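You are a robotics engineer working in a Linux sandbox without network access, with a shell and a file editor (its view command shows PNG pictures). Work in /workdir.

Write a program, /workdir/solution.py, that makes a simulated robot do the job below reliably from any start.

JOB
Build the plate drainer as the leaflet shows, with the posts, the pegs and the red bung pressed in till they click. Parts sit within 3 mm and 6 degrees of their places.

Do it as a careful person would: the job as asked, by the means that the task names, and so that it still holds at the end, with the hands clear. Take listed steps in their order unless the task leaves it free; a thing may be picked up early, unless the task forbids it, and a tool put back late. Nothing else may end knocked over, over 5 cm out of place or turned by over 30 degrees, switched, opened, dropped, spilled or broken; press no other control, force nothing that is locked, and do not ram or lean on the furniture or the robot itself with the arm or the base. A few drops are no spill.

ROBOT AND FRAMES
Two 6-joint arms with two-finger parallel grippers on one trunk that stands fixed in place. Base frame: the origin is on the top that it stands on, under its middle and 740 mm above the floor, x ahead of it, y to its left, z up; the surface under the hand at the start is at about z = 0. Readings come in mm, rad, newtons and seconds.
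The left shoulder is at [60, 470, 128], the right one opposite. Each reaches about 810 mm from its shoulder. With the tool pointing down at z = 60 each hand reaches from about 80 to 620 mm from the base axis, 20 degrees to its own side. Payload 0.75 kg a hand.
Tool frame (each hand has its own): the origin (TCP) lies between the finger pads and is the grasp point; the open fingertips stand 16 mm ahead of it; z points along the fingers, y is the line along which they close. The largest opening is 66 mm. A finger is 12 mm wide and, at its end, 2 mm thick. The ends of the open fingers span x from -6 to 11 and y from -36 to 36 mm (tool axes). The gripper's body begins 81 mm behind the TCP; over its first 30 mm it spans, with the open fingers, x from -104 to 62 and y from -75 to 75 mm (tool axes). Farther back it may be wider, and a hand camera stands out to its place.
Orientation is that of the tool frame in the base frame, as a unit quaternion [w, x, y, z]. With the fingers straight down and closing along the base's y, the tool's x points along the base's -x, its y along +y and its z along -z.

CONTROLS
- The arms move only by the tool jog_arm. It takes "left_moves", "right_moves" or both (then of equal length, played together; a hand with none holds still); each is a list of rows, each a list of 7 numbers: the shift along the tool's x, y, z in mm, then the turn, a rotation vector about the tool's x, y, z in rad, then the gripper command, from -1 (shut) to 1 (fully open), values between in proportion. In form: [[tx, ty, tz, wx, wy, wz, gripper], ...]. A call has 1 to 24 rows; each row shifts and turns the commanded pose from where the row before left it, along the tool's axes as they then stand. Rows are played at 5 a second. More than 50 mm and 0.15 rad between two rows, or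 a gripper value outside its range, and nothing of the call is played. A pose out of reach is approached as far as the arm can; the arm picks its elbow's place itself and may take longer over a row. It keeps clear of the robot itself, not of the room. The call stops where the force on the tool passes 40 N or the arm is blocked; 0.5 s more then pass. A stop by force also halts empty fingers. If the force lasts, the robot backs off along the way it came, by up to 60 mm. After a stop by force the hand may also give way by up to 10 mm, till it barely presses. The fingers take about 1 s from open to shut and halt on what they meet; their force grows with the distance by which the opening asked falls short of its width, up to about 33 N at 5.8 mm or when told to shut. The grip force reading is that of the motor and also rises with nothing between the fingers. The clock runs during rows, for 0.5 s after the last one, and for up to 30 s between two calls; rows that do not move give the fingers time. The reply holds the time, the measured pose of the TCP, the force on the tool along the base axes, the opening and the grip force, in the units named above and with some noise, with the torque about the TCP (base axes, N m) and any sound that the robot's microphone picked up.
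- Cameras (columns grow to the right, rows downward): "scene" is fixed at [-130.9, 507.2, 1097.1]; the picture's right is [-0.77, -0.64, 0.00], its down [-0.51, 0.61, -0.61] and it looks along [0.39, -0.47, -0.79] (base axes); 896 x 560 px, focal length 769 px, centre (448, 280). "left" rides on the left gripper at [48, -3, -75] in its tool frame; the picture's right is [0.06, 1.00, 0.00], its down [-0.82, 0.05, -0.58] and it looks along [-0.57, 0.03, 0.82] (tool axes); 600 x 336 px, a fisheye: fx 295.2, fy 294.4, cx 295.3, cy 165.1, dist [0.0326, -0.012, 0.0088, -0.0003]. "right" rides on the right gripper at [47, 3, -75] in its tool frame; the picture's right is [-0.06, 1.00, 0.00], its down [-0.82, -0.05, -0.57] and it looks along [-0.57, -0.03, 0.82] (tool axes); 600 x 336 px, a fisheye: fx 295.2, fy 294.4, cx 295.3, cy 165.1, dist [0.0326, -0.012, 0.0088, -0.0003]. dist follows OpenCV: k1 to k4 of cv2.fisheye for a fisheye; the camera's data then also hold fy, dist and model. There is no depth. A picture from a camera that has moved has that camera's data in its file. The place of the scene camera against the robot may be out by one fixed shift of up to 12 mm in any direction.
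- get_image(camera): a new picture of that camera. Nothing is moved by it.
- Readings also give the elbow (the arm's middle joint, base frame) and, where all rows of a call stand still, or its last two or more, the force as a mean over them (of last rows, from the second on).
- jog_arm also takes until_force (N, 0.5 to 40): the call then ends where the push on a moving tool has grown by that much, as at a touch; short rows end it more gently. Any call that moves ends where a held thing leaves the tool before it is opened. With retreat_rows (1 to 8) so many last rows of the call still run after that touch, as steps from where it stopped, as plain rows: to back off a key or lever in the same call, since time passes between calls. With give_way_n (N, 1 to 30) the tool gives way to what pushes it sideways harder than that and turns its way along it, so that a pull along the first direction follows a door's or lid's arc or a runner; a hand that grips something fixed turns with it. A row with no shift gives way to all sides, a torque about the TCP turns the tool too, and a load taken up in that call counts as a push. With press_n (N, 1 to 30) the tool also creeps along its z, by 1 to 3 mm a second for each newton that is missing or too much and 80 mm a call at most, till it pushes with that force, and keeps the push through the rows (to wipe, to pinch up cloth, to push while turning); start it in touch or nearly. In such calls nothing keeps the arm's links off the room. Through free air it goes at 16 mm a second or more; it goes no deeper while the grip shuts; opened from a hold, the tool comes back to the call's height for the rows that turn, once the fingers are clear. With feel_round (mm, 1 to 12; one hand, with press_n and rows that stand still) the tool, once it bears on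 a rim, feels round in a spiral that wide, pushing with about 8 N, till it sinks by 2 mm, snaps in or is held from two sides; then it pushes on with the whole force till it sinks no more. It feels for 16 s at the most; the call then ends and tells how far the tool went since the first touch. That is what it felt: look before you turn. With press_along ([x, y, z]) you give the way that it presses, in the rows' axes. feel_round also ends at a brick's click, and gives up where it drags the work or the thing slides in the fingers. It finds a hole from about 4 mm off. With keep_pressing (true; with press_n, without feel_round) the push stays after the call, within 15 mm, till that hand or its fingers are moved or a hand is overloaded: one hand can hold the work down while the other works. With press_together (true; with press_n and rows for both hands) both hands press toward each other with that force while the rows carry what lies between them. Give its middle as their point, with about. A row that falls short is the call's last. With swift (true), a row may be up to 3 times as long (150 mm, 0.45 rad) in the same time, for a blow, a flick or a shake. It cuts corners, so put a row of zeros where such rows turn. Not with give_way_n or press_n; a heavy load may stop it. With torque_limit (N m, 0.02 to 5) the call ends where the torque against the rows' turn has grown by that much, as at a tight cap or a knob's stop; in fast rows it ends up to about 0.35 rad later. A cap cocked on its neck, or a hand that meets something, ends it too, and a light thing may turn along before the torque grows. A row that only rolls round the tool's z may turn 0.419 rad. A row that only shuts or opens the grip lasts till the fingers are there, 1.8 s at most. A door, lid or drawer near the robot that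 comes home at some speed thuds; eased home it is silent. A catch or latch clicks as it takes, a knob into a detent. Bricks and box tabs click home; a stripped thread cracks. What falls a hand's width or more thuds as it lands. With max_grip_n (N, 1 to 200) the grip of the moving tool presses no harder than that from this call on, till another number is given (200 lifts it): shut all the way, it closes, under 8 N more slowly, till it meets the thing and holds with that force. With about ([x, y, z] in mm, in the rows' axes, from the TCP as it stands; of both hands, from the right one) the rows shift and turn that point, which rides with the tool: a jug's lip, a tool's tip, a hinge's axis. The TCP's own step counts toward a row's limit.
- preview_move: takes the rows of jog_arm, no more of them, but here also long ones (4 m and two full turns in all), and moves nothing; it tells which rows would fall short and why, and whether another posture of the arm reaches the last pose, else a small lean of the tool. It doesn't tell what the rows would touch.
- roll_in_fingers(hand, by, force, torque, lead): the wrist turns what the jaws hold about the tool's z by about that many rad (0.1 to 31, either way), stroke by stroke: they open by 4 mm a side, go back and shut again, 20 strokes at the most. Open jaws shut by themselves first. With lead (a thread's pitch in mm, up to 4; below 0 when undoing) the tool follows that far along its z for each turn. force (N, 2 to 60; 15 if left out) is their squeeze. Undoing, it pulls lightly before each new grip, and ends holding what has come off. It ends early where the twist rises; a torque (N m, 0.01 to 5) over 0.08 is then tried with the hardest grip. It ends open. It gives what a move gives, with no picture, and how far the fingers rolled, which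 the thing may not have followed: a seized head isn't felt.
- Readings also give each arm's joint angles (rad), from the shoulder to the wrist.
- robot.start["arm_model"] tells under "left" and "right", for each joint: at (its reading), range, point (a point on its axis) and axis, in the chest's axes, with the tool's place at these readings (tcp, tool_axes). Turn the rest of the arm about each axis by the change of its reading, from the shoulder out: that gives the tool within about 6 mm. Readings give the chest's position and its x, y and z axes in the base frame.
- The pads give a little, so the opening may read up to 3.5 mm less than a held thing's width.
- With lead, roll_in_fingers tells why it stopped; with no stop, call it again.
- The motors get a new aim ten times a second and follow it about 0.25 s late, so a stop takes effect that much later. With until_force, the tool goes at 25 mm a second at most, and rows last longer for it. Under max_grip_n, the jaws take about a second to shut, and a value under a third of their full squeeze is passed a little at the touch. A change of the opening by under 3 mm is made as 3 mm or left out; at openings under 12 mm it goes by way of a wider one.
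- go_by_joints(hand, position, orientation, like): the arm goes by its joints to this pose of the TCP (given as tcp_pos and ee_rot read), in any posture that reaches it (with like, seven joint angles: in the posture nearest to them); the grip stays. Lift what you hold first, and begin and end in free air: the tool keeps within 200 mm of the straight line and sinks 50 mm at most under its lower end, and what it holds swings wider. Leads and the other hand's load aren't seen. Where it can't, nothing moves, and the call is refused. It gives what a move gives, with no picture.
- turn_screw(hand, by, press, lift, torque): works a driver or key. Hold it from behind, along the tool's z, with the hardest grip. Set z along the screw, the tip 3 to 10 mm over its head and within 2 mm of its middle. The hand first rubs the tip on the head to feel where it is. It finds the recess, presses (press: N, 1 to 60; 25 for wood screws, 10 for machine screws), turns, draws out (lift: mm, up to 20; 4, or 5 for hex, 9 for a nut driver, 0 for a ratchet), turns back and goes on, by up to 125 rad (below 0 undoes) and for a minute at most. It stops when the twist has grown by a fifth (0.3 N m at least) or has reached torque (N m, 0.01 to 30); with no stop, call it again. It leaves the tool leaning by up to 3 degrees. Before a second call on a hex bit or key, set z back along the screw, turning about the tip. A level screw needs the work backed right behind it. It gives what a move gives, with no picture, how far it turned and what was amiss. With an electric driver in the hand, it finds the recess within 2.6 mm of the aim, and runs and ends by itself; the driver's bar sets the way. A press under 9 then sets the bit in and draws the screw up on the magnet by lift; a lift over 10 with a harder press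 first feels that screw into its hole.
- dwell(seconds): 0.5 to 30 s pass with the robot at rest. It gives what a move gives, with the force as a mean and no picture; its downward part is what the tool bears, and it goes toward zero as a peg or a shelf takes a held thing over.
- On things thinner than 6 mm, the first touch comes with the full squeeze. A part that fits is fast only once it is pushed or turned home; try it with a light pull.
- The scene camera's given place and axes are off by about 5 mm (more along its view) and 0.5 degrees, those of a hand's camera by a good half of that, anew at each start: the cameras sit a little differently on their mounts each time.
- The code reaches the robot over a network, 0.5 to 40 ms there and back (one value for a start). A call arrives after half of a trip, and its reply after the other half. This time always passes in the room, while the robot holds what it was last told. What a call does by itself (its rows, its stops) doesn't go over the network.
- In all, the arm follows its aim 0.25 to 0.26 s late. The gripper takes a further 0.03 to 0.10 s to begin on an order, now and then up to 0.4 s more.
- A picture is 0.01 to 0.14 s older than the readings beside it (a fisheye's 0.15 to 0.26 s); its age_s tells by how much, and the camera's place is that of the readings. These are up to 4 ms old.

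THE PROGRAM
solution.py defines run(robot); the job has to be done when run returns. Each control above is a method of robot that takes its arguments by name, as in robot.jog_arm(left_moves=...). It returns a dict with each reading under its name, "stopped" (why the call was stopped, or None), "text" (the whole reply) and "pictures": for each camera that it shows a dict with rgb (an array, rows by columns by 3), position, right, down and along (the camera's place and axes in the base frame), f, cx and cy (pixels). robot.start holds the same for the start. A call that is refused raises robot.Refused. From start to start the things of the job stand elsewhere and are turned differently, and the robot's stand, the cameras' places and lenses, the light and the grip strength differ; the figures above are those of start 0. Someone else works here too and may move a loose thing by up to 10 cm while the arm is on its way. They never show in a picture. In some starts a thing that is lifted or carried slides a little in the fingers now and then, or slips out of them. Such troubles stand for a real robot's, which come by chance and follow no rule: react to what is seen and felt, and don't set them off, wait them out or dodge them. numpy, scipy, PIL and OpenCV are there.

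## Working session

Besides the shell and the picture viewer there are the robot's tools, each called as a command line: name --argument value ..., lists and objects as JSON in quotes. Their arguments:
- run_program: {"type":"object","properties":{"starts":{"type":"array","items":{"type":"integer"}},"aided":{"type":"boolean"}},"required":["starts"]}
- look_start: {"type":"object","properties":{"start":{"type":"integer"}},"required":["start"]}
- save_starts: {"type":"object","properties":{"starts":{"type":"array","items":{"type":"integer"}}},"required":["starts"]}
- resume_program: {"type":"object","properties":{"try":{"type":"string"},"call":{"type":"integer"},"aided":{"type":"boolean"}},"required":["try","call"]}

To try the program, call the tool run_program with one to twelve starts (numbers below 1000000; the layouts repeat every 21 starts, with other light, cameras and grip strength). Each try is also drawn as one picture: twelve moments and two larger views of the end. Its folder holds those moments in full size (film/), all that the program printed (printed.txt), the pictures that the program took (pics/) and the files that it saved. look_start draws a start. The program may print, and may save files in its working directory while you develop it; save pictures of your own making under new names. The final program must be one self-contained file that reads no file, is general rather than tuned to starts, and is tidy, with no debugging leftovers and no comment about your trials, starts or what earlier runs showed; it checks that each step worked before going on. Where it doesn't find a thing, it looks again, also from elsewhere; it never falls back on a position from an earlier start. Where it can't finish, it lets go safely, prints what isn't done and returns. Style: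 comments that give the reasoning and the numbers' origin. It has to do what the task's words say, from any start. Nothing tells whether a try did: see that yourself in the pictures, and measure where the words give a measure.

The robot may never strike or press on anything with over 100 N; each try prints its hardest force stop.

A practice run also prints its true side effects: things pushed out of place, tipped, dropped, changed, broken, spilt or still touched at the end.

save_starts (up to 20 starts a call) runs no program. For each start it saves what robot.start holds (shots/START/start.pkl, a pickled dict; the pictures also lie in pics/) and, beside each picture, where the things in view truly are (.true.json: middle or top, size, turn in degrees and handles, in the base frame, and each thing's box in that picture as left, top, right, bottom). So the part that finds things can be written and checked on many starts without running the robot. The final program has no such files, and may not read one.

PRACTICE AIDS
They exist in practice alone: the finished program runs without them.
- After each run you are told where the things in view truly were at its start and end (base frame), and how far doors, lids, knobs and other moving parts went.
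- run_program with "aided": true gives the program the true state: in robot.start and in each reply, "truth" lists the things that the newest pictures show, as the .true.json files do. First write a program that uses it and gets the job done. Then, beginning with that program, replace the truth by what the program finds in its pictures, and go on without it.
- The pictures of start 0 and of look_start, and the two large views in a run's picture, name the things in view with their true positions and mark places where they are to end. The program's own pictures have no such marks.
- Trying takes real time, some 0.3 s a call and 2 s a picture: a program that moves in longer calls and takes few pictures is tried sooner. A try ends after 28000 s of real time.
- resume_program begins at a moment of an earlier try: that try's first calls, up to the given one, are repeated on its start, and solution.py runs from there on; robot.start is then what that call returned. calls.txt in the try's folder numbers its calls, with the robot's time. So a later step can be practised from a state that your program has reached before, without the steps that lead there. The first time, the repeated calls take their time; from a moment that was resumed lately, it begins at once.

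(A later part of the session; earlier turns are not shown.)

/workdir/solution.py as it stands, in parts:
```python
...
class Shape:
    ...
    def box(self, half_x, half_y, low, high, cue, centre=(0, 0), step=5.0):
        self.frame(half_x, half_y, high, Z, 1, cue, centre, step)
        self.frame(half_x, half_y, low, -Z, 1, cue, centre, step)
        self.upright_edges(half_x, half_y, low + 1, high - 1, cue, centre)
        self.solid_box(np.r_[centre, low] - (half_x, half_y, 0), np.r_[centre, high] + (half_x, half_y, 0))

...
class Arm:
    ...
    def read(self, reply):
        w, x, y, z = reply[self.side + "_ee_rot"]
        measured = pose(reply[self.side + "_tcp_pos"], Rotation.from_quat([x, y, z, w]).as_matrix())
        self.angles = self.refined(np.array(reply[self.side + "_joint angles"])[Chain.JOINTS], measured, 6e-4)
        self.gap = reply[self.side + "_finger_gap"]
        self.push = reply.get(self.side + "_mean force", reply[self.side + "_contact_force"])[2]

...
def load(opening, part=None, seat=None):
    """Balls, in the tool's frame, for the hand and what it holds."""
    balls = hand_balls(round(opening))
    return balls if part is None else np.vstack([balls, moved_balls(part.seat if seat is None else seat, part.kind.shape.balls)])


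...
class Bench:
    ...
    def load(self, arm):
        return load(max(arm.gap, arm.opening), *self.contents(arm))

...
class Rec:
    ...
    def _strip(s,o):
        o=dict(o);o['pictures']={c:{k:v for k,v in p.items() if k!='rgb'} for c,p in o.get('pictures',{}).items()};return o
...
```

```bash
cd /workdir; cat src/80_handling*
```

```text
# ---------------------------------------------------------------------------------------------
# Handling: taking a part, fitting it and pressing it home.
# ---------------------------------------------------------------------------------------------

class Seat:
    """Where a part belongs: a pose on a holder, `depth` mm below its mouth and `throat` mm below its narrows."""

    def __init__(self, kind, holder, where, depth, throat=None):
        self.kind, self.holder, self.where, self.depth, self.throat = kind, holder, where, depth, throat or depth

    @property
    def place(self):
        return self.holder.place @ self.where

    def misfit(self, part):
        """How far the part's tips are from their places, sideways and upward, and its tilt."""
        off = inverse(self.place) @ part.place
        tips = min((moved(off @ turn, self.kind.tips) - self.kind.tips for turn in self.kind.turns),
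                   key=lambda miss: abs(miss).max())
        return np.hypot(tips[:, 0], tips[:, 1]).max(), tips[:, 2].max(), tilt(off)


class Handler(Surveyor):
    CLEAR = 20.0                # parts are carried this far above what they stand in
    PADS = [(PAD_X, 0, 10)]     # the point of the hand that a grasp has to get right

    def jostle(self, thing, mm):
        """Allow for a thing that stands on a level face having been pushed a little."""
        lever = carry(pose(axes=thing.place[:3, :3].T))
        self.chart.loosen(thing, lever @ flat(mm, mm / 3) @ lever.T)

    @staticmethod
    def slip(part, mm):
        """The covariance of a held part's sliding between the pads, and turning about its grasp."""
        lever = carry(inverse(part.seat) @ shift(PAD_X, 0, 8))
        about_x = 1.5 if part.kind is HOOP else 0.15      # a round wire rolls between the pads
        return lever @ spread(np.array([1, 0.1, 1]) * mm, np.array([about_x, 1.5, 0.15]) * mm) @ lever.T

    def track(self, thing, photos):
        """Measure a thing, and what it stands in, in new pictures. Returns whether the thing showed."""
        root = thing.root
        for mm in (1.5, 10):
            if root.holder:
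                self.chart.loosen(root, self.slip(root, mm / 2))
            else:
                self.jostle(root, mm)
            shown = {self.see(photo, root, 0.45) for photo in photos}
            if True in shown or shown == {None}:
                return True in (shown if root is thing else {self.see(photo, thing, 0.45) for photo in photos})
        root.lost = root.holder is None
        raise Trouble(f"the {root.kind.name} is not where it was seen")

    def holds(self, arm, part, place, rise, grasps):
        """Those of the grasps that work on the part if it stands at a place: {grasp: (cost, turn)}."""
        space, found = self.space(arm, part, other_angles=self.parking(self.other(arm))), {}
        for grasp in grasps:
            for cost, turn in space.visits(place, part.kind, grasp, inverse(grasp.tool), rise)[:1]:
                found[grasp] = grasp.cost + cost, turn
        return found

    def rise(self, part):
        """How far a part has to be lifted to be clear of what it stands in."""
        if not isinstance(part.holder, Thing):
            return self.CLEAR + 10
        return self.CLEAR + {HOOP: 28, DIVIDER: 20 if part.holder.kind is STAND else 82}.get(part.kind, 20)

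    def reach_for(self, arm, part, grasp, turn):
        """Bring the open hand to a grasp on a part, which is measured anew from close by."""
        def goal(back):
            return part.place @ turn @ grasp.tool @ shift(z=-back)

        arm.open_to(grasp.opening)
        for _ in range(3):
            self.travel(arm, arm.solve(goal(STANDOFF)))
            self.track(part, [arm.photograph()])
            if np.linalg.norm(pose_error(goal(STANDOFF), arm.place)[:3]) < 8:
                break
        arm.go(goal(18), speed=100)
        for back in (9, 3.5, 0.5, 0, 0):
            arm.creep(goal(back), self.PADS)
            if np.linalg.norm(moved(arm.place, self.PADS) - moved(goal(0), self.PADS)) < 1.2:
                break
        return six_of(inverse(goal(0)) @ arm.place)

    @staticmethod
    def grips(arm):
        """Whether the fingers are shut on the part. The pads give, so the gap reads up to 3.5 mm less."""
        return max(arm.grasp.width - 4.5, 0.7) < arm.gap < arm.grasp.width + 2.5

    def pick(self, arm, part, grasp, turn):
        """Take a part from where it stands, or from the other hand."""
        other, source, rise = self.other(arm), part.root, self.rise(part)
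        handed = part.holder is other
        if not handed:
            self.park(other)
        miss, arm.grasp = self.reach_for(arm, part, grasp, turn), grasp
        arm.open_to(0)
        if not self.grips(arm):
            self.withdraw(arm)
            raise Trouble(f"the {part.kind.name} did not come between the fingers")
        # The pads centre and square the part, but leave it as it was in their own plane.
        part.holder, part.seat = arm, inverse(grasp.tool @ nudge(miss * (1, 0, 1, 0, 1, 0)))
        self.chart.enter(part, spread(0.5, 0.7) + self.slip(part, 1.5))
        if handed:
            self.withdraw(other)
            self.park(other)
        else:
            arm.go(shift(z=rise) @ arm.place, speed=60)
        if source is not part:
            self.jostle(source, 2)

    @staticmethod
    def withdraw(arm):
        arm.open_to(arm.grasp.opening)
        arm.go(arm.place @ shift(z=-STANDOFF), speed=80)

    def watch(self, part, unlike=()):
        """Put the free hand where its camera best tells the places of the held part's tips."""
        arm, watcher = part.holder, self.other(part.holder)
        alike = self.all(LEAFLET) + self.all(ROOM) if part.kind.paint == WHITE else []

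        def promise(hand, angles):
            photo = hand.imagine(angles)
            back = inverse(photo.camera)
            return photo.promise(part.kind.shape, back @ part.place, self.in_front(photo, [part]),
                                 [(thing.kind.shape, back @ thing.place) for thing in alike])

        # A hand sees what it holds foreshortened and in its own shadow, so that counts for little.
        known = np.linalg.inv(spread(0.5, 0.7) + self.slip(part, 3)) + 0.02 * promise(arm, arm.angles)
        levers = np.vstack([carry(shift(*-tip))[:3] / np.c_[[*part.kind.play, 3]] for tip in part.kind.tips])

        def blur(angles):
            view = inverse(watcher.imagine(angles).camera) @ part.place
            error = np.linalg.inv(0.3 * promise(watcher, angles) + np.linalg.inv(spread(50, 50)))
            error = np.linalg.inv(known + np.linalg.inv(error + Chart.bias(part.kind.shape, view)))
            return np.trace(levers @ error @ levers.T) * 10 ** sum(effort(angles, old) < 0.4 for old in unlike)

        middle = moved(part.place, np.minimum(part.kind.shape.middle, 25))
        options = [angles for distance in (190, 250, 330, 440)
                   for angles in islice(self.viewpoints(watcher, middle, distance, (25, 40, 52, 64), berth=45), 0, 28, 2)]
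        for angles in sorted(options, key=blur)[:3]:
            with suppress(Trouble):
                self.travel(watcher, angles)
                break
        return watcher.angles

    def sight(self, part, seat, photos):
        """Measure the held part and its seat in new pictures. Returns whether the first showed the part."""
        if seat.holder.holder:
            self.jostle(seat.holder, 0.5)
        self.track(seat.holder, photos)
        for mm in (1.0, 5):
            self.chart.loosen(part, self.slip(part, mm))
            if self.see(photos[0], part, 0.45):
                for photo in photos[1:]:
                    self.see(photo, part, 0.45)
                return True
        return False

    def line_up(self, part, seat, goal, viewpoints):
        """Bring the held part to a pose over its seat, by both cameras. Returns whether they saw it."""
        arm = part.holder
        for _ in range(4):
            self.check_grip(part)
            seen = self.sight(part, seat, [self.other(arm).photograph(), arm.photograph()])
            if not seen:
                viewpoints.append(self.watch(part, viewpoints))
                continue
            tips = moved(part.seat, part.kind.tips)
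            if abs(moved(arm.place, tips) - moved(goal(), tips))[:, :2].max() < 4:
                break
            arm.go(goal(), speed=60)
        return seen

    def lower(self, part, goal, seat, stop):
        """Lead the part's tips into a seat and on to `stop`. Returns where they got to, in the part's axes.

        All steps go downward, so that the joints' friction, and with it the force read in free
        air, stays the same from one to the next: up to 4.5 N, while a touch reads 5.5 N or more.
        """
        arm, tips = part.holder, moved(part.seat, part.kind.tips)

        def miss():
            return moved(inverse(goal(0) @ part.seat) @ arm.place, tips) - part.kind.tips

        for above in (13, 9, 6.5, 4.5, 3.2, 2.2, 1.5):
            if above < miss()[:, 2].mean() - seat.depth - 1 or above < 5:
                arm.creep(goal(seat.depth + above), tips)
            if above < 5 and abs(miss()[:, :2]).max() < 0.5:
                break
        touch, height = max(arm.push + 3, 5.5), min(miss()[:, 2].mean(), seat.depth + 3)
        while height > stop:
            height = max(height - (2 if height > seat.throat - 2 else 6), stop)
            arm.creep(goal(height), tips)
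            if arm.push > touch and height > stop:
                # A chamfer may yet lead it in; aiming deeper instead would push it aside.
                held_up = miss().mean(0)
                self.press(arm, touch + 6, 2.5)
                height = miss()[:, 2].mean()
                if held_up[2] - height < 1.2 or arm.clicked:
                    return held_up
        return miss().mean(0)

    @staticmethod
    def press(arm, most, travel):
        """Push down till a click, till so many newtons, or till the tool has sunk by `travel`."""
        reference = arm.place
        for _ in range(12):
            if arm.clicked or arm.push > most - 1 or reference[2, 3] - arm.place[2, 3] > travel:
                break
            arm.bear_down(reference, min(6, most + 1 - arm.push))
        # Take the load off before the fingers open, or the hand would drop as they do.
        for _ in range(3):
            if arm.push > 6:
                arm.bear_down(reference, 3 - arm.push)

    @staticmethod
    def likeliest(misses, play):
        """Where to aim: the pictures are good to about 1 mm, and the spots round a miss are less likely."""
        spots = np.mgrid[-3:3.1:0.2, -3:3.1:0.2].reshape(2, -1).T
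        odds = 1 / (1 + dots(spots, spots) / 4) ** 3
        for miss in misses:
            odds *= 1 - 0.75 * np.exp(-(((spots - miss) / play) ** 4).sum(1))
        return spots[odds.argmax()]

    def way_in(self, part, seat):
        """Which way round the held part is best brought to a seat, or None if the hand can't get there."""
        arm = part.holder
        space = self.space(arm, other_angles=self.parking(self.other(arm)))
        visits = space.visits(seat.place, part.kind, arm.grasp, part.seat, seat.depth + self.CLEAR)
        return visits[0][1] if visits else None

    def fit(self, part, seat, turn):
        """Put the held part into its seat and let go of it. Returns whether it clicked."""
        arm, kind, misses, aim = part.holder, part.kind, [], np.zeros(2)

        def goal(height=seat.depth + 14):
            return seat.place @ turn @ shift(*aim, height) @ inverse(part.seat)

        self.park(self.other(arm))
        self.travel(arm, arm.solve(goal(seat.depth + self.CLEAR)))
        viewpoints, arm.clicked = [], False
        for attempt in range(12):
            if attempt % 3 == 0:
                viewpoints.append(self.watch(part, viewpoints))
            aim = self.likeliest(misses, kind.play)
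            seen = self.line_up(part, seat, goal, viewpoints)
            try:
                *aside, height = self.lower(part, goal, seat, min(6, seat.depth - 3) if kind.presses else -1.5)
                misses.append(aim + aside)
                if height < max(seat.throat - 4, 8):
                    self.press(arm, *((33, 13) if kind.presses else (12, height - 0.7)))
                    # A part can also swing aside in the fingers, which the readings wouldn't tell.
                    if arm.clicked or not seen or self.shows_in(part, seat, seat.depth - 3 if kind.presses else 4):
                        break
            except Trouble:
                self.check_grip(part)
            arm.go(shift(z=goal()[2, 3] - arm.place[2, 3]) @ arm.place, speed=60)
        else:
            raise Trouble(f"the {kind.name} does not go in")
        part.holder, part.seat = seat.holder, seat.where @ turn
        self.chart.enter(part, spread(0.2, 0.3) if arm.clicked else spread((0.7, 0.7, 3), 1.2))
        self.withdraw(arm)
        return arm.clicked

    def shows_in(self, part, seat, height):
        """Whether a picture shows the held part in line with its seat, and at most so high above it."""
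        seen = self.sight(part, seat, [self.other(part.holder).photograph()])
        return seen and (np.array(seat.misfit(part)[:2]) < (3, height)).all()

    def check_grip(self, part):
        """After a stop: if the part has left the fingers, chart it as lost and give up the step."""
        arm = part.holder
        arm.open_to(0)
        if not self.grips(arm):
            part.holder, part.seat, part.lost = None, on_table(*part.place[:2, 3], 0), True
            raise Trouble(f"the {part.kind.name} slipped out of the fingers")

    def set_down(self, part, place):
        """Stand the held part on the table and let go of it."""
        arm = part.holder

        def goal(height):
            return shift(z=height) @ place @ inverse(part.seat)

        self.travel(arm, arm.solve(goal(self.CLEAR + 10)))
        self.see(arm.photograph(), part, 0.45)
        arm.go(goal(14), speed=60)
        self.lower(part, goal, Seat(part.kind, None, place, 0), -2)
        part.holder, part.seat = None, on_table(*part.place[:2, 3], heading(part.place))
        self.chart.enter(part, flat(2, 3))
        self.withdraw(arm)

    def press_home(self, part):
        """Bear on a part that stands in its socket with the fingers' ends. Returns whether it clicked."""
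        options = [(cost, arm, grasp, turn) for arm in self.arms
                   for grasp, (cost, turn) in self.holds(arm, part, part.place, 0, part.kind.presses).items()]
        if not options:
            raise Trouble(f"the {part.kind.name} can't be reached to be pressed")
        _, arm, arm.grasp, turn = min(options, key=lambda option: option[0])
        self.park(self.other(arm))
        self.reach_for(arm, part, arm.grasp, turn)
        arm.open_to(0)
        arm.clicked = False
        with suppress(Trouble):
            self.press(arm, 36, 16)
        self.withdraw(arm)
        return arm.clicked

    def inspect(self, part, seat):
        """Measure a part that has been let go of against its seat."""
        if not self.track(part, [arm.photograph() for arm in self.arms]):
            self.chart.loosen(part, spread(2, 4))
            if not self.confirm(part):
                part.holder, part.seat, part.lost = None, on_table(*part.place[:2, 3], 0), True
                raise Trouble(f"the {part.kind.name} is not in its seat")
        return seat.misfit(part)
```

```bash
cd /workdir; cat src/85_passing* src/90_job*; cat rec.py skip.py none.py; cat st.py lg.py ov.py
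```

```text
# ---------------------------------------------------------------------------------------------
# Fetching: getting a part into a hand that can fit it, if need be by way of the other hand.
# ---------------------------------------------------------------------------------------------

class Fetcher(Handler):
    def fetch(self, parts, seat):
        """Get the handiest of some like parts into a hold that is good for a seat. Returns it and its turn."""
        fittings = {arm: self.holds(arm, parts[0], seat.place, seat.depth + self.CLEAR, seat.kind.grasps)
                    for arm in self.arms}
        for _ in range(6):
            part = next((part for part in parts if part.holder in self.arms), None)
            if part is None:
                self.pick(*self.choose(parts, fittings))
                continue
            turn = self.way_in(part, seat) if part.holder.grasp in seat.kind.grasps else None
            if turn is not None:
                return part, turn
            fittings[part.holder].pop(part.holder.grasp, None)
            self.pass_on(part, fittings)
        raise Trouble(f"the {seat.kind.name} can't be brought to its seat")

    def choose(self, parts, fittings):
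        """Which arm is to take which part, and how: straight to its seat if that can be done."""
        def options(grasps_of):
            found = [(cost + fittings[arm].get(grasp, (0,))[0], arm, part, grasp, turn) for arm in self.arms for part in parts
                     for grasp, (cost, turn) in self.holds(arm, part, part.place, self.rise(part), grasps_of(arm)).items()]
            return [option[1:] for option in sorted(found, key=lambda option: option[0])]

        for option in options(fittings.get):
            return option
        kind = parts[0].kind
        for arm, part, grasp, turn in options(lambda _: kind.grasps + kind.offers)[:12]:
            if self.passage(arm, part, grasp, inverse(grasp.tool), fittings):
                return arm, part, grasp, turn
        raise Trouble(f"the {kind.name} is out of reach")

    def passage(self, giver, part, grasp, seat, fittings):
        return (self.relay if part.kind.stands else self.handover)(giver, part, grasp, seat, fittings)

    def pass_on(self, part, fittings):
        giver = part.holder
        self.park(self.other(giver))
        passage = self.passage(giver, part, giver.grasp, part.seat, fittings)
        if not passage:
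            raise Trouble(f"the {part.kind.name} can't be passed on")
        if part.kind.stands:
            self.set_down(part, *passage)
        else:
            self.travel(giver, passage[0])
            self.pick(self.other(giver), part, *passage[1:])

    def relay(self, giver, part, grasp, seat, fittings):
        """A free place on the table where the giver can leave a part and a fitting hold can take it."""
        kind, space = part.kind, self.space(giver, part, other_angles=self.parking(self.other(giver)))
        yaws = np.arange(0, 2 * np.pi / len(kind.turns), 30 * DEG)
        places = []
        for taker, x, y in product(self.arms, range(150, 520, 30), range(-420, 240, 30)):
            if fittings[taker]:
                # An arm works best some 400 mm from its shoulder.
                far = sum((np.hypot(*(arm.chain.points[0, :2] - (x, y))) - 400) ** 2 for arm in (giver, taker))
                places += [(far, taker, on_table(x, y, yaw)) for yaw in yaws]
        free = ((taker, place) for _, taker, place in sorted(places, key=lambda place: place[0])
                if space.gap(moved_balls(place, kind.shape.balls), 26) > 25)
        found = []
        for taker, place in islice(free, 60):
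            for cost, turn in space.visits(place, kind, grasp, seat, self.CLEAR + 10, 1):
                easiest = sorted(fittings[taker], key=fittings[taker].get)[:6]
                for other, (more, _) in self.holds(taker, part, place, self.CLEAR + 10, easiest).items():
                    found.append((cost + more + fittings[taker][other][0], place @ turn))
            if len(found) > 12:
                break
        return min(found, key=lambda option: option[0])[1:] if found else None

    def handover(self, giver, part, grasp, seat, fittings):
        """A posture in which the giver can hold out a part, and the other hand's grasp and turn."""
        taker, pairs = self.other(giver), []
        held = load(grasp.width)
        leaving = np.vstack([moved_balls(shift(z=-back), load(grasp.opening)) for back in (0, 15, 40)])
        for other, turn in product(fittings[taker], part.kind.turns):
            tool = seat @ turn @ other.tool         # the taker's, in the giver's frame
            coming = np.vstack([moved_balls(tool @ shift(z=-back), load(other.opening)) for back in (0, 15, 40)])
            room = min(Space.between(held, coming), Space.between(leaving, moved_balls(tool, load(other.width))))
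            if room > 9:
                pairs.append((fittings[taker][other][0] + 20 / min(room, 25), other, turn, tool))
        options = []
        for cost, other, turn, tool in sorted(pairs, key=lambda pair: pair[0])[:4]:
            # Both hands come from above, evenly to either side of the plumb line.
            down = unit(Z + tool[:3, 2])
            upright = Rotation.align_vectors([-Z], [down])[0].as_matrix()
            for x, y, yaw in product((260, 340), (-50, 50), np.arange(12) * 30 * DEG):
                mine = on_table(x, y, yaw, 200) @ pose(axes=upright)
                postures = giver.posture(mine), taker.posture(mine @ tool)
                if giver.ease(postures[0]) > 0.05 and taker.ease(postures[1]) > 0.05:
                    options.append((cost + sum(map(strain, postures)), mine, other, turn, tool))
        space = self.space(giver, part, other_angles=self.parking(taker))
        for _, mine, other, turn, tool in sorted(options, key=lambda option: option[0])[:12]:
            going = space.stretch(mine, mine @ shift(z=-STANDOFF), load(grasp.opening))
            if going and space.clearance(going[0], load(grasp.width, part, seat)) > FAR:
                theirs = self.space(taker, part, other_angles=going[0], other_gap=grasp.width)
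                if theirs.stretch(mine @ tool, mine @ tool @ shift(z=-STANDOFF), load(other.opening)):
                    return going[0], other, turn
        return None


# ---------------------------------------------------------------------------------------------
# The job.
# ---------------------------------------------------------------------------------------------

class Builder(Fetcher):
    def __init__(self, robot):
        super().__init__(robot)
        self.fitted = []

    def seats(self, base):
        """The leaflet's steps, in order."""
        yield Seat(BUNG, base, shift(*DRAIN, 9), 7)
        for x in HOOP_XS:
            yield Seat(HOOP, base, shift(x, 0, 8), 24)
        for socket in PEG_SOCKETS:
            yield Seat(PEG, base, shift(*socket, 8), 18)
        yield Seat(CADDY, base, shift(*FENCE, 8), 14)
        yield Seat(DIVIDER, self.all(CADDY)[0], shift(z=4) @ spin(Z, 90 * DEG), 80.7, 77)
        for corner in CORNERS:
            yield Seat(POST, base, shift(*corner, 10), 18)
        for y in (84, -84):
            yield Seat(LONG_RAIL, base, shift(0, y, 98), 22)
        for x in (-134, 134):
            yield Seat(SHORT_RAIL, base, shift(x, 0, 108) @ spin(Z, 90 * DEG), 12)

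    def at_hand(self, seat):
        """The parts still to be had for a seat. Whatever is lost and needed is looked for first."""
        parts = [part for part in self.all(seat.kind) if part not in self.fitted]
        for thing in [seat.holder.root] + [part.root for part in parts]:
            if thing.lost:
                self.hunt(thing)
        # A part that was left badly in this seat, or is in a hand, is dealt with before any other.
        return [part for part in parts if part.holder is seat.holder or part.holder in self.arms] or parts

    def secure(self, part, seat, clicked):
        """Make sure that a part is home. A click tells so; else it has to show there, within 2 mm."""
        for presses_left in (2, 1, 0):
            if clicked:
                return
            aside, above, lean = self.inspect(part, seat)
            if aside > 2.5 or above > seat.depth - 2 or not (part.kind.presses and presses_left):
                break
            clicked = self.press_home(part)
        if max(aside, above) > 2.2 or lean > 5 * DEG:
            raise Trouble(f"the {part.kind.name} does not sit right")

    def recover(self):
        """After any trouble: see what the hands still hold, and draw empty ones back."""
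        for arm in self.arms:
            with suppress(Trouble):
                for part in self.contents(arm):
                    self.check_grip(part)
            with suppress(Trouble):
                if not self.contents(arm) and arm.grasp and arm.place[2, 3] < 150:
                    self.withdraw(arm)

    def install(self, seat):
        for tries_left in range(5, -1, -1):
            try:
                part, turn = self.fetch(self.at_hand(seat), seat)
                self.secure(part, seat, self.fit(part, seat, turn))
                return self.fitted.append(part)
            except Trouble as trouble:
                print(f"Fitting a {seat.kind.name}: {trouble}.")
                self.recover()
                if not tries_left:
                    raise

    def build(self):
        for seat in self.seats(self.survey()):
            self.install(seat)

    def finish(self):
        for arm in self.arms:
            with suppress(Trouble):
                self.park(arm)


def run(robot):
    builder = Builder(robot)
    try:
        builder.build()
    except Trouble as trouble:
        print(f"Not done: {trouble}.")
    builder.finish()
class Rec:
    """Development wrapper: records every call and reply."""
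    def __init__(s,robot):
        import time
        s._r=robot;s.start=robot.start;s.Refused=robot.Refused;s.log=[('start',{},s._strip(robot.start))];s._t=time.time()
    def _strip(s,o):
        o=dict(o);o['pictures']={c:{k:v for k,v in p.items() if k!='rgb'} for c,p in o.get('pictures',{}).items()};return o
    def __getattr__(s,n):
        def f(**k):
            o=getattr(s._r,n)(**k);s.log.append((n,k,s._strip(o)))
            for c,p in o.get('pictures',{}).items():
                import cv2,os
                os.makedirs('im',exist_ok=True);cv2.imwrite(f'im/{len(s.log)-1:04d}_{c}.png',p['rgb'][...,::-1])
            return o
        return f
    def save(s):
        import pickle,time
        pickle.dump(s.log,open('log.pkl','wb'));print('real',round(time.time()-s._t),end=' ')
import os,time,pickle,traceback
np.set_printoptions(suppress=True,linewidth=200,precision=2)
_LOG=[None]
def note(*a):
    if _LOG[0] is None:_LOG[0]=open('trace.txt','w',buffering=1)
    print(*a,file=_LOG[0])
_see=Bench.see
def _see2(B,ph,t,*a,**k):
    g,d=B.chart.guess(ph,t);m=B.measure;box=[]
    B.measure=lambda *x:(box.append(m(*x)),box[-1])[1]
    try:ok=_see(B,ph,t,*a,**k)
    finally:del B.measure
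    f=box[-1];e=six_of(inverse(g)@f.place)
    if f.count:note(f'   [{ph.n}] {ph.arm.side[0]} {t.kind.name} n={f.count} s={f.support:.2f}',e[:3].round(1),(e[3:]/DEG).round(1),'' if ok else 'REJECTED' if ok is False else '-')
    ph.shown=getattr(ph,'shown',[])+[t];snap(B,ph,ph.shown);return ok
Bench.see=_see2
_photo=Arm.photograph
def _photo2(a):
    p=_photo(a);p.n=len(a.robot.log)-1;return p
Arm.photograph=_photo2
def snap(B,ph,things):
    os.makedirs('ov',exist_ok=True)
    pickle.dump(dict(side=ph.arm.side,cam=ph.camera,clear=cv2.imencode('.png',ph.clear)[1],things=[(t.kind.name,t.place,t in things or t.holder in things and t.holder.kind in PACKED) for t in B.things]),open(f'ov/{ph.n:04d}.pkl','wb'))
_REF=[None]
_play=Arm.play
def _play2(a,commands,**k):
    try:_play(a,commands,**k)
    finally:
        o=a.robot.log[-1][2];said=' | '.join(l for l in o['text'].split('\n') if not l.startswith(('left','right','clock','chest')))
        if _REF[0] and _REF[0][0] is a:
            e=_REF[0][1]();note(f'    {len(a.robot.log)-1}',e.round(1),'F',np.array(o.get(a.side+'_mean force',o[a.side+'_contact_force'])).round(1),'gap',a.gap,'lag',((a.command-a.angles)*1e3).round().astype(int),said)
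        elif said:note(f'    {len(a.robot.log)-1}',a.side,said)
Arm.play=_play2
def traced(cls,name,ref=None):
    f=getattr(cls,name)
    def g(B,*a,**k):
        def d(x):
            if isinstance(x,(Thing,Seat)):return x.kind.name
            if isinstance(x,Arm):return x.side
            if isinstance(x,Grasp):return 'grasp'+str([(K.grasps+K.offers+K.presses).index(x) for K in KINDS_ if x in K.grasps+K.offers+K.presses])
            return x if isinstance(x,(int,float,str)) else ''
        R=B.right.robot;note('>',name,*map(d,a),f'#{len(R.log)}',f"t={[o['clock'] for _,_,o in R.log[-40:] if 'clock' in o][-1]} cpu={time.process_time():.0f}")
        old=_REF[0]
        if ref:_REF[0]=ref(B,*a)
        try:
            r=f(B,*a,**k)
            if r is not None:note('<',name,r if not isinstance(r,(Thing,Seat)) else r.place[:3,3])
            return r
        except Trouble as e:note('! ',name,e);raise
        finally:_REF[0]=old
    setattr(cls,name,g)
KINDS_=[k for k in list(globals().values()) if isinstance(k,Kind)]
def _lower_ref(B,part,goal,seat,stop):
    return part.holder,lambda:(moved(inverse(goal(seat.depth)@part.seat)@part.place,part.kind.tips[:2])-part.kind.tips[:2]).ravel()
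def _press_ref(B,arm,*a):
    r=arm.place;return arm,lambda:pose_error(arm.place,r)*(1,1,1,57,57,57)
_pr=Handler.press;Handler.press=lambda B,*a:_pr(*a)
traced(Handler,'lower',_lower_ref);traced(Handler,'press',_press_ref)
for n_ in('pick','reach_for','fit','inspect','press_home','shows_in','set_down','watch'):traced(Handler,n_)
for n_ in('hunt','confirm','find','calibrate'):traced(Surveyor,n_)
for n_ in('install','recover'):traced(Builder,n_)
_run=run
def run(robot):
    robot=Rec(robot)
    try:_run(robot)
    except Exception:
        note(traceback.format_exc());print(traceback.format_exc()[-300:])
    finally:robot.save();import resource;print('rss',resource.getrusage(0).ru_maxrss//1000,'cpu',round(time.process_time()))
_hunt=Surveyor.hunt
def _hunt2(B,t):
    try:_hunt(B,t)
    except Trouble:
        if t.kind.grasps and hasattr(B,'began'):B.things.remove(t);B.chart.slots.pop(t);raise KeyError(t.kind.name)
        raise
Surveyor.hunt=_hunt2
def _build(B):
    base=B.survey();B.began=1
    for seat in B.seats(base):
        try:B.install(seat)
        except (Trouble,KeyError,IndexError) as e:
            print('SKIP',seat.kind.name,repr(e));note('SKIP',traceback.format_exc())
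            if any(B.contents(a) for a in B.arms):return
Builder.build=_build

"""st.py RUNS: attempts for each part"""
import sys,re
for run in sys.argv[1:]:
    out=[];cur=None
    try:L=open(run+'/trace.txt').read().split('\n')
    except Exception:continue
    for l in L:
        if l.startswith('> install'):
            k=l.split()[2];cur=[{'long':'L','short':'S','bung':'B','hoop':'h','peg':'g','caddy':'C','divider':'D','post':'p'}[k],''];out.append(cur)
        elif cur:
            for key,c in(('> lower','.'),('> set_down','v'),('> pick','^'),('> press_home','P'),('> hunt','?'),('> recover','!')):
                if l.startswith(key):cur[1]+=c
            if 'left the tool' in l and l.startswith('    '):cur[1]+='X'
            elif 'stopped' in l and l.startswith('    '):cur[1]+='F'
    t=[l for l in L if ' cpu=' in l][-1].split()[-2:]
    print(run.split('start')[1],' '.join(a+('' if b=='^.' else b) for a,b in out),*t)
"""lg.py RUN a b : the calls a..b"""
import pickle,sys,numpy as np
np.set_printoptions(suppress=True,linewidth=200,precision=1)
log=pickle.load(open(sys.argv[1]+'/log.pkl','rb'))
for i in range(int(sys.argv[2]),int(sys.argv[3])+1):
    n,k,o=log[i]
    if n!='jog_arm':print(i,n,k);continue
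    s='left' if 'left_moves' in k else 'right';m=np.array(k[s+'_moves'])
    print(i,s[0],len(m),'rows',f't={o["clock"]}',np.array(o[s+'_tcp_pos']),'F',np.array(o[s+'_contact_force']),'gap',o[s+'_finger_gap'],'grip',o[s+'_grasp_force'],' | '.join(l for l in o['text'].split('\n') if not l.startswith(('left','right','clock','chest')))[:150])
"""ov.py RUN n1 n2 ... : overlays of the chart on the run's pictures. n may be n:x0,y0,x1,y1"""
from dv import *
KINDS={k.name:k for k in list(globals().values()) if isinstance(k,Kind)}
def loadov(run,n,log=None):
    log=log or pickle.load(open(run+'/log.pkl','rb'));d=pickle.load(open(f'{run}/ov/{n:04d}.pkl','rb'))
    c=dict(log[n][2]['pictures'][d['side']]);c['rgb']=cv2.imread(f"{run}/im/{n:04d}_{d['side']}.png")[...,::-1]
    ph=Photo(c);ph.clear=cv2.imdecode(d['clear'],0);ph.cam=d['cam'];ph.number=n
    return ph,[(KINDS[k],p,s) for k,p,s in d['things']]
def show(run,n,crop=None,w=900,draw=True,log=None):
    ph,T=loadov(run,n,log);crop=crop or (0,0,600,336);s=w/(crop[2]-crop[0])
    im=cv2.resize((255*(np.clip(ph.rgb,0,255)/255)**.75).astype(np.uint8),None,fx=s,fy=s,interpolation=cv2.INTER_CUBIC)[...,::-1].copy()
    items=[(k.shape,inverse(ph.cam)@p) for k,p,_ in T]
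    for (k,p,on),it in zip(T,items):
        if not(on and draw):continue
        _,px,nn,_,_=ph.edges(*it,[x for x in items if x is not it])
        for a,b in zip(px,nn):
            a=(a+.5)*s-.5;t=b[::-1]*(1,-1)*max(1,s*.4);cv2.line(im,tuple(((a-t)*16).astype(int)),tuple(((a+t)*16).astype(int)),(0,255,0) if k.name in('base','stand','block') else (255,0,255),1,cv2.LINE_AA,4)
    im=im[int(crop[1]*s):int(crop[3]*s),int(crop[0]*s):int(crop[2]*s)].copy();cv2.putText(im,f'{run[5:]} {n}',(3,16),0,.55,(0,255,255),1);return im
if __name__=='__main__':
    ims=[];crop=None;w=800;cols=2;draw=True
    for a in sys.argv[1:]:
        if a.startswith('runs'):run=a.rstrip('/');log=pickle.load(open(run+'/log.pkl','rb'))
        elif a.startswith('c='):crop=tuple(map(int,a[2:].split(','))) if a[2:] else None
        elif a.startswith('w='):w=int(a[2:]);cols=1800//w
        elif a.startswith('d='):draw=a=='d=1'
        else:ims.append(show(run,int(a),crop,w,draw,log))
    tile(ims,'a',cols)
```

```bash
cd /workdir; python3 st.py runs/015_*; cat dv.py ed.py; cat fake.py; for s in 80; do tail -40 runs/015_start$s/trace.txt | cut -c1-200; done
```

```text
72 B h h h h^... h h g^.. g C D^^... p p p p L L S S^v.^. t=1013.4 cpu=96
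73 B h h h h^.... h h^.... g g C D^^. p p p p L L S S^v.^. t=1088.8 cpu=98
74 B h h h h^.... h h g g C D^^. p p p p L L S S^v.^. t=1000.8 cpu=94
75 B h h h h h h g g^.. C D^^. p p p p L L S S^v.^. t=1016.8 cpu=94
76 B h h h h h h^.... g g C D^^.. p p p p L L S^.!?!?!?X!?!?! S?!?!?!?!?!?! t=1830.7 cpu=243
77 B^!^. h h h h h h g g C D^^. p p p p L L S S^v.^. t=971.4 cpu=93
78 B h h h h h h g g C D^^. p p p p L L S^!^!?^. S^v.^. t=989.5 cpu=91
79 B h h^....!?^. h h^... h h!!!!!! g^.. g C^.. D^^... p p p p L L S S^v.^. t=1143.4 cpu=99
80 B h^... h h h h h g g C D^^. p p p p L^!!!!!! t=860.0 cpu=91
81 B^!^. h h h h h h g g C D^^.. p p p p L L S S^v.^. t=1031.1 cpu=85
82 B^.. h h^... h h h h g g C^.. D^^!?!?. p p p p L L S^v.^. S^v.^.!?!?!?!?X!?! t=1435.7 cpu=177
83 B^v.^. h h h h h h^.. g g C D^^!?. p p p p L L^............!?!?!?!?!?X! S?!?!?!?!?!?! S?!?!?!?!?!?! t=2544.2 cpu=351
"""Offline helpers."""
import glob,json,pickle,time,sys
for _f in sorted(glob.glob('/workdir/src/*.py')): exec(compile(open(_f).read(),_f,'exec'))
np.set_printoptions(suppress=True,linewidth=200,precision=2)
def loadpic(png):
    c=json.load(open(png[:-4]+'.json'));c['rgb']=cv2.imread(png)[...,::-1];return c
def campose(c): return pose(c['position'],Rotation.from_matrix(np.array([c['right'],c['down'],c['along']]).T).as_matrix())
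def toolpose(o,side):
    q=o[side+'_ee_rot'];return pose(o[side+'_tcp_pos'],Rotation.from_quat([*q[1:],q[0]]).as_matrix())
def runpics(run):
    log=pickle.load(open(run+'/log.pkl','rb'));last=log[0][2];out=[]
    for i,(n,k,o) in enumerate(log):
        if 'left_tcp_pos' in o:last=o
        if n=='get_image':
            c=dict(o['pictures'][k['camera']]);c['rgb']=cv2.imread(f"{run}/im/{i:04d}_{k['camera']}.png")[...,::-1]
            out.append((i,k['camera'],c,last))
    return out
def overlay(ph,items,s=3,crop=None,gamma=0.8,mask=True):
    im=cv2.resize((255*(np.clip(ph.rgb,0,255)/255)**gamma).astype(np.uint8),None,fx=s,fy=s,interpolation=cv2.INTER_CUBIC)[...,::-1].copy()
    if mask:
        cs,_=cv2.findContours(cv2.resize(ph.clear,None,fx=s,fy=s,interpolation=cv2.INTER_NEAREST),cv2.RETR_LIST,cv2.CHAIN_APPROX_SIMPLE);cv2.drawContours(im,cs,-1,(255,0,255),1)
    for it in items:
        sh,pl=it[:2];oth=[x[:2] for x in items if x is not it]
        p,px,n,c,num=ph.edges(sh,pl,oth)
        oe=it[2][num] if len(it)>2 and it[2] is not None else np.ones(len(num))
        for a,b,w in zip(px,n,oe):
            a=(a+0.5)*s-0.5;t=b[::-1]*(1,-1)*max(1,s*0.7)
            cv2.line(im,tuple(((a-t)*16).astype(int)),tuple(((a+t)*16).astype(int)),(0,255,0) if w>0.3 else (0,0,255),1,cv2.LINE_AA,4)
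    if crop:im=im[int(crop[1]*s):int(crop[3]*s),int(crop[0]*s):int(crop[2]*s)]
    return im
def tile(ims,out,cols=2):
    h=max(i.shape[0] for i in ims);w=max(i.shape[1] for i in ims);M=np.zeros((h*((len(ims)+cols-1)//cols),w*min(cols,len(ims)),3),np.uint8)
    for k,i in enumerate(ims):M[k//cols*h:k//cols*h+i.shape[0],k%cols*w:k%cols*w+i.shape[1]]=i
    cv2.imwrite('/workdir/v/'+out+'.png',M)
def triang(obs):
    A=np.zeros((3,3));b=np.zeros(3)
    for o,d in obs:
        M=np.eye(3)-np.outer(d,d);A+=M;b+=M@o
    return np.linalg.solve(A,b)
def bundle(build,par,views,free,doubt,iters=4,reach=3.0,shared=False,psig=2.0,verbose=True):
    """views: list of dict(ph,place,guess,others,arg). Refines model parameters and poses together."""
    par=dict(par);hold=np.linalg.inv(doubt);nf=len(free)
    for it in range(iters):
        nv=1 if shared else len(views);H=np.zeros((nf+6*nv,)*2);g=np.zeros(nf+6*nv);sup=[];res=[]
        cache={}
        for k,v in enumerate(views):
            arg=v.get('arg',())
            if arg not in cache:cache[arg]=(build(par,*arg),[build({**par,n:par[n]+1e-3},*arg) for n in free])
            sh,shs=cache[arg];ph=v['ph'];pl=v['place'];eye=inverse(pl)[:3,3]
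            p,px,n,c,num=ph.edges(sh,pl,v.get('others',()))
            if len(p)<6:continue
            rows=np.einsum('ni,nij->nj',n,ph.slopes(pl,p));J=np.zeros((len(p),len(g)))
            for j,s2 in enumerate(shs):
                if len(s2.samples)!=len(sh.samples):continue
                p2,_,_,_,n2=s2.facing(eye);full=np.full((len(sh.samples),3),np.nan);full[n2]=p2
                J[:,j]=np.nan_to_num(dots(rows[:,:3],(full[num]-p)/1e-3))
            o=nf+(0 if shared else 6*k);J[:,o:o+6]=rows
            wh,cl=ph.crossings(px,n,c,reach);w=cl*np.exp(-0.5*(wh/(reach*0.45))**2);b=np.arange(len(p)),w.argmax(1);w=w[b];r=wh[b]
            H+=(J.T*w)@J;g+=J.T@(w*r);sup.append(w.mean());res.append(np.sqrt((w*r*r).sum()/w.sum()))
            oe=np.full(len(sh.samples),np.nan);oe[num]=w;v['on']=oe
            if not shared or k==0:H[o:o+6,o:o+6]+=hold;g[o:o+6]-=hold@six_of(inverse(v['guess'])@pl)
        H[:nf,:nf]+=np.eye(nf)/psig**2;d=np.linalg.solve(H+1e-9*np.eye(len(H)),g)
        for j,n in enumerate(free):par[n]+=d[j]
        for k,v in enumerate(views):o=nf+(0 if shared else 6*k);v['place']=v['place']@nudge(d[o:o+6])
    sd=np.sqrt(np.diag(np.linalg.inv(H+1e-9*np.eye(len(H))))[:nf])
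    if verbose:print('support %.2f rms %.2f'%(np.mean(sup),np.mean(res)),' '.join(f'{n}={par[n]:.2f}({s:.2f})' for n,s in zip(free,sd)))
    return par
def nominal_ik(chain,goal,q):
    q=q.copy()
    for _ in range(30):
        t,J=chain.slopes(q);e=pose_error(goal,t)
        if abs(e).max()<1e-6:break
        q+=np.linalg.lstsq(J,e,rcond=None)[0]
    return q
def fake_robot(run):
    log=pickle.load(open(run+'/log.pkl','rb'))
    class Fake:
        start=dict(log[0][2]);start['pictures']={s:loadpic(f'{run}/pics/000_{s}.png') for s in('left','right')}
        def get_image(s,camera):return {'pictures':{camera:s.pic}}
    return Fake(),log
def joint_log(run,side):
    """per jog call: index, rows' joint commands, measured angles, reply"""
    rob,log=fake_robot(run);A=Arm(rob,side);cmd=A.angles.copy();out=[]
    for i,(n,k,o) in enumerate(log):
        if n!='jog_arm' or side+'_moves' not in k:continue
        T=A.chain.forward(cmd)[0];cs=[]
        for r in k[side+'_moves']:
            T=T@nudge(np.array(r[:6]));cmd=nominal_ik(A.chain,T,cmd);cs.append(cmd)
        A.read(o);out.append((i,np.array(cs),A.angles.copy(),o,k))
        if o['stopped']:cmd=A.angles.copy()
    return out
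def plot(series,w=600,h=260,title=''):
    im=np.full((h,w,3),255,np.uint8);al=np.concatenate([np.asarray(s,float) for s in series]);lo,hi=al.min(),al.max();hi+=1e-9
    cols=[(0,0,0),(0,0,255),(255,0,0),(0,150,0),(200,0,200),(0,160,200),(120,120,120)]
    for s,c in zip(series,cols):
        pts=np.c_[np.linspace(10,w-10,len(s)),h-10-(np.asarray(s)-lo)/(hi-lo)*(h-30)]
        cv2.polylines(im,[(pts*16).astype(np.int32)],False,c,1,cv2.LINE_AA,4)
        for p in pts:cv2.circle(im,tuple(p.astype(int)),2,c,-1)
    cv2.putText(im,f'{title} [{lo:.1f},{hi:.1f}]',(5,14),0,0.45,(0,0,0));return im
def replay(run,verbose=False):
    rob,log=fake_robot(run);A={s:Arm(rob,s) for s in('left','right')}
    for a in A.values():a.find_fingers(rob.start['pictures'][a.side])
    ch=Chart(list(A.values()));ch.put('base',on_table(395,-200,-90*DEG),30,6);S=[];P={}
    for i,cam,c,o in runpics(run):
        if cam=='scene':continue
        a=A[cam];a.read(o);q=a.angles.copy();rob.pic=c;ph=a.photograph();P[i]=ph;ph.number=i
        g,d=ch.guess(ph,'base');f=ph.search(BASE,g,d);e=six_of(inverse(g)@f.place)
        ok=ch.absorb(ph,'base',f) if f.support>0.55 and f.count>150 else None
        if verbose:print(i,cam,'sup %.2f'%f.support,f.count,e[:3],e[3:]/DEG,ok,(ph.angles-q)*1e3)
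        if ok:S.append((ph,'base',f))
        if len(S) in(5,10) and ok:ch.rework(S)
    ch.rework(S)
    for ph in P.values():ph.cam=ch.camera(ph);ph.maps={}
    return rob,A,ch,P
def views():
    D=pickle.load(open('/workdir/views.pkl','rb'));out={}
    for n,(P,T) in D.items():
        Q={}
        for i,d in P.items():
            p=Photo.__new__(Photo);p.__dict__=dict(d,rgb=d['rgb'].astype(np.float32));Q[i]=p
        out[n]=(Q,T)
    return out
def crop_at(ph,point,half=(110,80),s=4,items=(),gamma=.7):
    c=ph.project(moved(inverse(ph.cam),point));x=int(np.clip(c[0]-half[0],0,600-2*half[0]));y=int(np.clip(c[1]-half[1],0,336-2*half[1]))
    im=overlay(ph,list(items),s,(x,y,x+2*half[0],y+2*half[1]),gamma,False).copy();cv2.putText(im,f'{ph.number} @{x},{y}',(3,16),0,.55,(0,255,255),1);return im
def survey_set(run,cal=True):
    """HandPhotos of a run, with the arms as calibrated at its end."""
    rob,log=fake_robot(run);A={s:Arm(rob,s) for s in('left','right')};C=pickle.load(open(run+'/cal.pkl','rb'));P={}
    for s,a in A.items():
        a.mount=C[s][1]
        if cal:a.errors=C[s][0]
    for i,cam,c,o in runpics(run):
        for a in A.values():a.read(o)
        rob.pic=c;P[i]=A[cam].photograph();P[i].number=i;P[i].reply=o;P[i].cam=P[i].camera
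    return rob,A,P
def bgr(p,w=600,g=1):
    im=cv2.resize((255*(np.clip(p.rgb,0,255)/255)**g).astype(np.uint8)[...,::-1],None,fx=w/600,fy=w/600,interpolation=cv2.INTER_AREA if w<600 else cv2.INTER_CUBIC).copy();cv2.putText(im,f'{p.number}',(3,14),0,.5,(0,255,255));return im
def truth(n):
    ns={};exec(open('/workdir/xt.py').read(),ns);T={}
    for name,x,y,yaw in ns['TRUE'][n%21]:T.setdefault(name,[]).append(on_table(x,y,yaw*DEG))
    h=T['plate hoop'];c=np.mean([t[:3,3] for t in h],0)
    return {BASE:T['drainer base'],STAND:[pose(c,h[0][:3,:3])],BLOCK:[T['corner post'][0]@shift(45,20)],CADDY:T['spoon caddy'],BUNG:T['drain bung'],LONG_RAIL:T['long rail'],SHORT_RAIL:T['short rail']}
import re
def sub(f,a,b,n=1):
    s=open('/workdir/src/'+f).read();assert s.count(a)>=1,(f,a);assert n==0 or s.count(a)==n,(f,a,s.count(a));open('/workdir/src/'+f,'w').write(s.replace(a,b))
"""Kinematic stand-in for the robot, to catch crashes before a real try."""
import pickle,numpy as np,sys,os,time
ns={};exec(open('/workdir/solution.py').read(),ns);globals().update({k:v for k,v in ns.items() if k[0]!='_'})
FG={'left':5,'right':5}
class Fake:
    class Refused(Exception):pass
    def __init__(s,n):
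        s.start=pickle.load(open(f'/workdir/shots/{n%21}/start.pkl','rb'));s.A={d:Arm(s,d) for d in('left','right')};s.o=dict(s.start,pictures={},stopped=None,text='')
    def jog_arm(s,**k):
        for d,a in s.A.items():
            for r in k.get(d+'_moves',[]):
                assert np.linalg.norm(r[:3])<=50 and np.linalg.norm(r[3:6])<=.15
                g=a.chain.forward(a.command)[0]@nudge(np.array(r[:6]))
                for _ in range(4):t,J=a.chain.slopes(a.command);a.command=a.command+np.linalg.lstsq(J,pose_error(g,t),rcond=None)[0]
                a.angles=np.clip(a.angles,a.command-a.lag(a.command,np.ones(6)),a.command-a.lag(a.command,-np.ones(6)))
                s.o[d+'_finger_gap']=max(33*(r[6]+1),FG[d])
            t=a.chain.forward(a.angles)[0];q=Rotation.from_matrix(t[:3,:3]).as_quat()
            s.o[d+'_tcp_pos']=t[:3,3];s.o[d+'_ee_rot']=[q[3],*q[:3]];s.o[d+'_joint angles']=np.insert(a.angles,2,0)
        return dict(s.o)
    def get_image(s,camera):
        a=s.A[camera];c=a.chain.forward(a.angles)[0]@a.given_mount
        return dict(text='',pictures={camera:dict(s.start['pictures'][camera],rgb=np.zeros((336,600,3),np.uint8)+9,position=c[:3,3],right=c[:3,0],down=c[:3,1],along=c[:3,2])})
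Bench.see=lambda B,ph,t,*a,**k:True
_r=Handler.reach_for
def _r2(B,arm,part,g,t):
    FG[arm.side]=max(g.width-1,0);return _r(B,arm,part,g,t)
Handler.reach_for=_r2
def _press(B,arm,most,travel):arm.clicked=most>20
Handler.press=_press
exec(open('/workdir/xt.py').read())
ROOMS={1:(744,-637),18:(744,-686)}
def survey(B):
    T={}
    for name,x,y,yaw in TRUE[n%21]:T.setdefault(name,[]).append(on_table(x,y,yaw*DEG))
    b=T['drainer base'][0];lx=b[0,3]+130
    if n%21==10:lx=545
    B.add(ROOM,on_table(*ROOMS.get(n%21,(744,-585)),0),flat(10,1));B.add(LEAFLET,on_table(lx,b[1,3],0),flat(10,1));B.add(LEAFLET,on_table(542,510,0),flat(10,1))
    base=B.add(BASE,b,flat(1,.3))
    h=T['plate hoop'];c=np.mean([t[:3,3] for t in h],0)
    stand=B.add(STAND,pose(c,h[0][:3,:3]),flat(5,1.5));block=B.add(BLOCK,T['corner post'][0]@shift(45,20),flat(5,2))
    for H in(stand,block):
        for k,s in PACKED[H.kind]:B.add(k,s,spread(.2,.3),H)
    for name,k in(('spoon caddy',CADDY),('drain bung',BUNG),('long rail',LONG_RAIL),('short rail',SHORT_RAIL)):
        for t in T.get(name,[]):B.add(k,t,flat(5,2))
    for a in B.arms:a.photograph()
    return base
Surveyor.survey=survey
if len(sys.argv)>1 and sys.argv[1]=='quick':
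    sys.argv.pop(1);Handler.watch=lambda B,p,u=():B.other(p.holder).angles
if __name__=='__main__':
  for n in map(int,sys.argv[1:]):
    os.makedirs(f'/tmp/f_start{n}',exist_ok=True);os.chdir(f'/tmp/f_start{n}');ns['_LOG'][0]=None;print('==',n,flush=True);ns['run'](Fake(n))
> reach_for right long rail grasp[0]  #642 t=834.0 cpu=77
   [644] r long rail n=120 s=0.69 [-0.5 -0.3 -0. ] [-0.   0.  -0.1] 
< reach_for [ 0.13  0.15 -0.84  0.   -0.    0.  ]
> fit long rail long rail  #651 t=844.0 cpu=78
!  fit the right arm finds no free way
> recover #651 t=844.0 cpu=80
> fit long rail long rail  #652 t=846.9 cpu=80
!  fit the right arm finds no free way
> recover #652 t=846.9 cpu=82
> fit long rail long rail  #653 t=850.4 cpu=83
!  fit the right arm finds no free way
> recover #653 t=850.4 cpu=84
> fit long rail long rail  #654 t=853.4 cpu=85
!  fit the right arm finds no free way
> recover #654 t=853.4 cpu=87
> fit long rail long rail  #655 t=856.6 cpu=87
!  fit the right arm finds no free way
> recover #655 t=856.6 cpu=89
> fit long rail long rail  #656 t=860.0 cpu=90
!  fit the right arm finds no free way
> recover #656 t=860.0 cpu=91
!  install the right arm finds no free way
SKIP Traceback (most recent call last):
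  File "solution.py", line 2331, in _build
    try:B.install(seat)
        ~~~~~~~~~^^^^^^
  File "solution.py", line 2298, in g
    r=f(B,*a,**k)
  File "solution.py", line 2210, in install
    self.secure(part, seat, self.fit(part, seat, turn))
                            ~~~~~~~~^^^^^^^^^^^^^^^^^^
  File "solution.py", line 2298, in g
    r=f(B,*a,**k)
  File "solution.py", line 1967, in fit
    self.travel(arm, arm.solve(goal(seat.depth + self.CLEAR)))
    ~~~~~~~~~~~^^^^^^^^^^^^^^^^^^^^^^^^^^^^^^^^^^^^^^^^^^^^^^^
  File "solution.py", line 1503, in travel
    raise Trouble(f"the {arm.side} arm finds no free way")
<run_path>.Trouble: the right arm finds no free way
```

```bash
cd /workdir; ls runs/015_start80 runs/015_start80/film; cp solution.py old/solution_015.py; cp -r src old/src_015; df -h /workdir | tail -1; du -sh runs
```

```text
runs/015_start80:
calls.txt
film
film.png
im
log.pkl
ov
pics
printed.txt
solution.py
trace.txt

runs/015_start80/film:
00_0s.png
01_27s.png
02_90s.png
03_114s.png
04_164s.png
05_206s.png
06_287s.png
07_361s.png
08_499s.png
09_615s.png
10_798s.png
11_868s.png
/dev/vda        252G  4.7G   77G   6% /
3.0G	runs
```

```bash
cd /workdir; cat > rp.py <<'EOF'
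"""rp.py RUN n1 n2 ... : replays a run's own program on its recorded replies; saves the builder just before call n."""
import pickle,sys,os,io,cv2,numpy as np
def tables(ns):
    K={v.name:v for v in ns.values() if isinstance(v,ns['Kind'])}
    T={('K',n):k for n,k in K.items()}
    for n,k in K.items():
        for f in('grasps','offers','presses'):
            for i,g in enumerate(getattr(k,f)):T['G',n,f,i]=g
    for n,v in ns.items():
        if isinstance(v,type) and v.__module__==ns['Kind'].__module__:T['C',n]=v
    return T
def save(B,ns,path):
    ids={id(v):k for k,v in tables(ns).items()};ids[id(B.left.robot)]=('R',)
    class P(pickle.Pickler):
        def persistent_id(s,o):return ids.get(id(o))
    P(open(path,'wb')).dump(B)
def restore(run,n,ns,robot=None):
    T=tables(ns);T['R',]=robot
    class U(pickle.Unpickler):
        def persistent_load(s,k):return T[tuple(k)]
    return U(open(f'/workdir/{run}/state_{n}.pkl','rb')).load()
class Done(BaseException):pass
class Replay:
    class Refused(Exception):pass
    def __init__(s,run,hook=None,at=0):
        s.run=run;s.rec=pickle.load(open(run+'/log.pkl','rb'));s.i=at;s.hook=hook
        s.start=dict(s.rec[0][2]);s.start['pictures']={c:dict(p,rgb=cv2.imread(f'{run}/pics/000_{c}.png')[...,::-1]) for c,p in s.start['pictures'].items()}
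    def __getattr__(s,name):
        def f(**k):
            s.i+=1
            if s.hook:s.hook(s.i)
            if s.i>=len(s.rec):raise Done
            n,kk,o=s.rec[s.i]
            if n!=name or set(kk)!=set(k):print('diverged at',s.i);raise Done
            o=dict(o);o['pictures']={c:dict(p,rgb=cv2.imread(f'{s.run}/im/{s.i:04d}_{c}.png')[...,::-1]) for c,p in o['pictures'].items()}
            return o
        return f
if __name__=='__main__':
    run=os.path.abspath(sys.argv[1]);ns={'__name__':'sol'};stops=list(map(int,sys.argv[2:]));exec(open(run+'/solution.py').read(),ns);box=[]
    init=ns['Builder'].__init__
    def init2(B,r):init(B,r);box.append(B)
    ns['Builder'].__init__=init2
    def hook(i):
        if i in stops:save(box[0],ns,f'{run}/state_{i}.pkl');print('saved',i,flush=True)
        if i>=max(stops):raise Done
    os.makedirs('/tmp/rp%d'%os.getpid());os.chdir('/tmp/rp%d'%os.getpid())
    ns['Rec'].__getattr__=lambda s,n:(lambda **k:(lambda o:(s.log.append((n,k,s._strip(o))),o)[1])(getattr(s._r,n)(**k)))
    ns['snap']=lambda *a:None
    try:ns['run'](Replay(run,hook))
    except Done:pass
EOF
grep -n "install long" runs/015_start83/trace.txt; (time python3 rp.py runs/015_start80 640 651) 2>&1 | tail -8
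```

```text
746:> install long rail #658 t=874.5 cpu=89
783:> install long rail #690 t=914.2 cpu=93
saved 640
Fitting a long rail: the right arm finds no free way.
saved 651
real 59 rss 182 cpu 59

real	0m59.540s
user	0m57.832s
sys	0m1.747s
```

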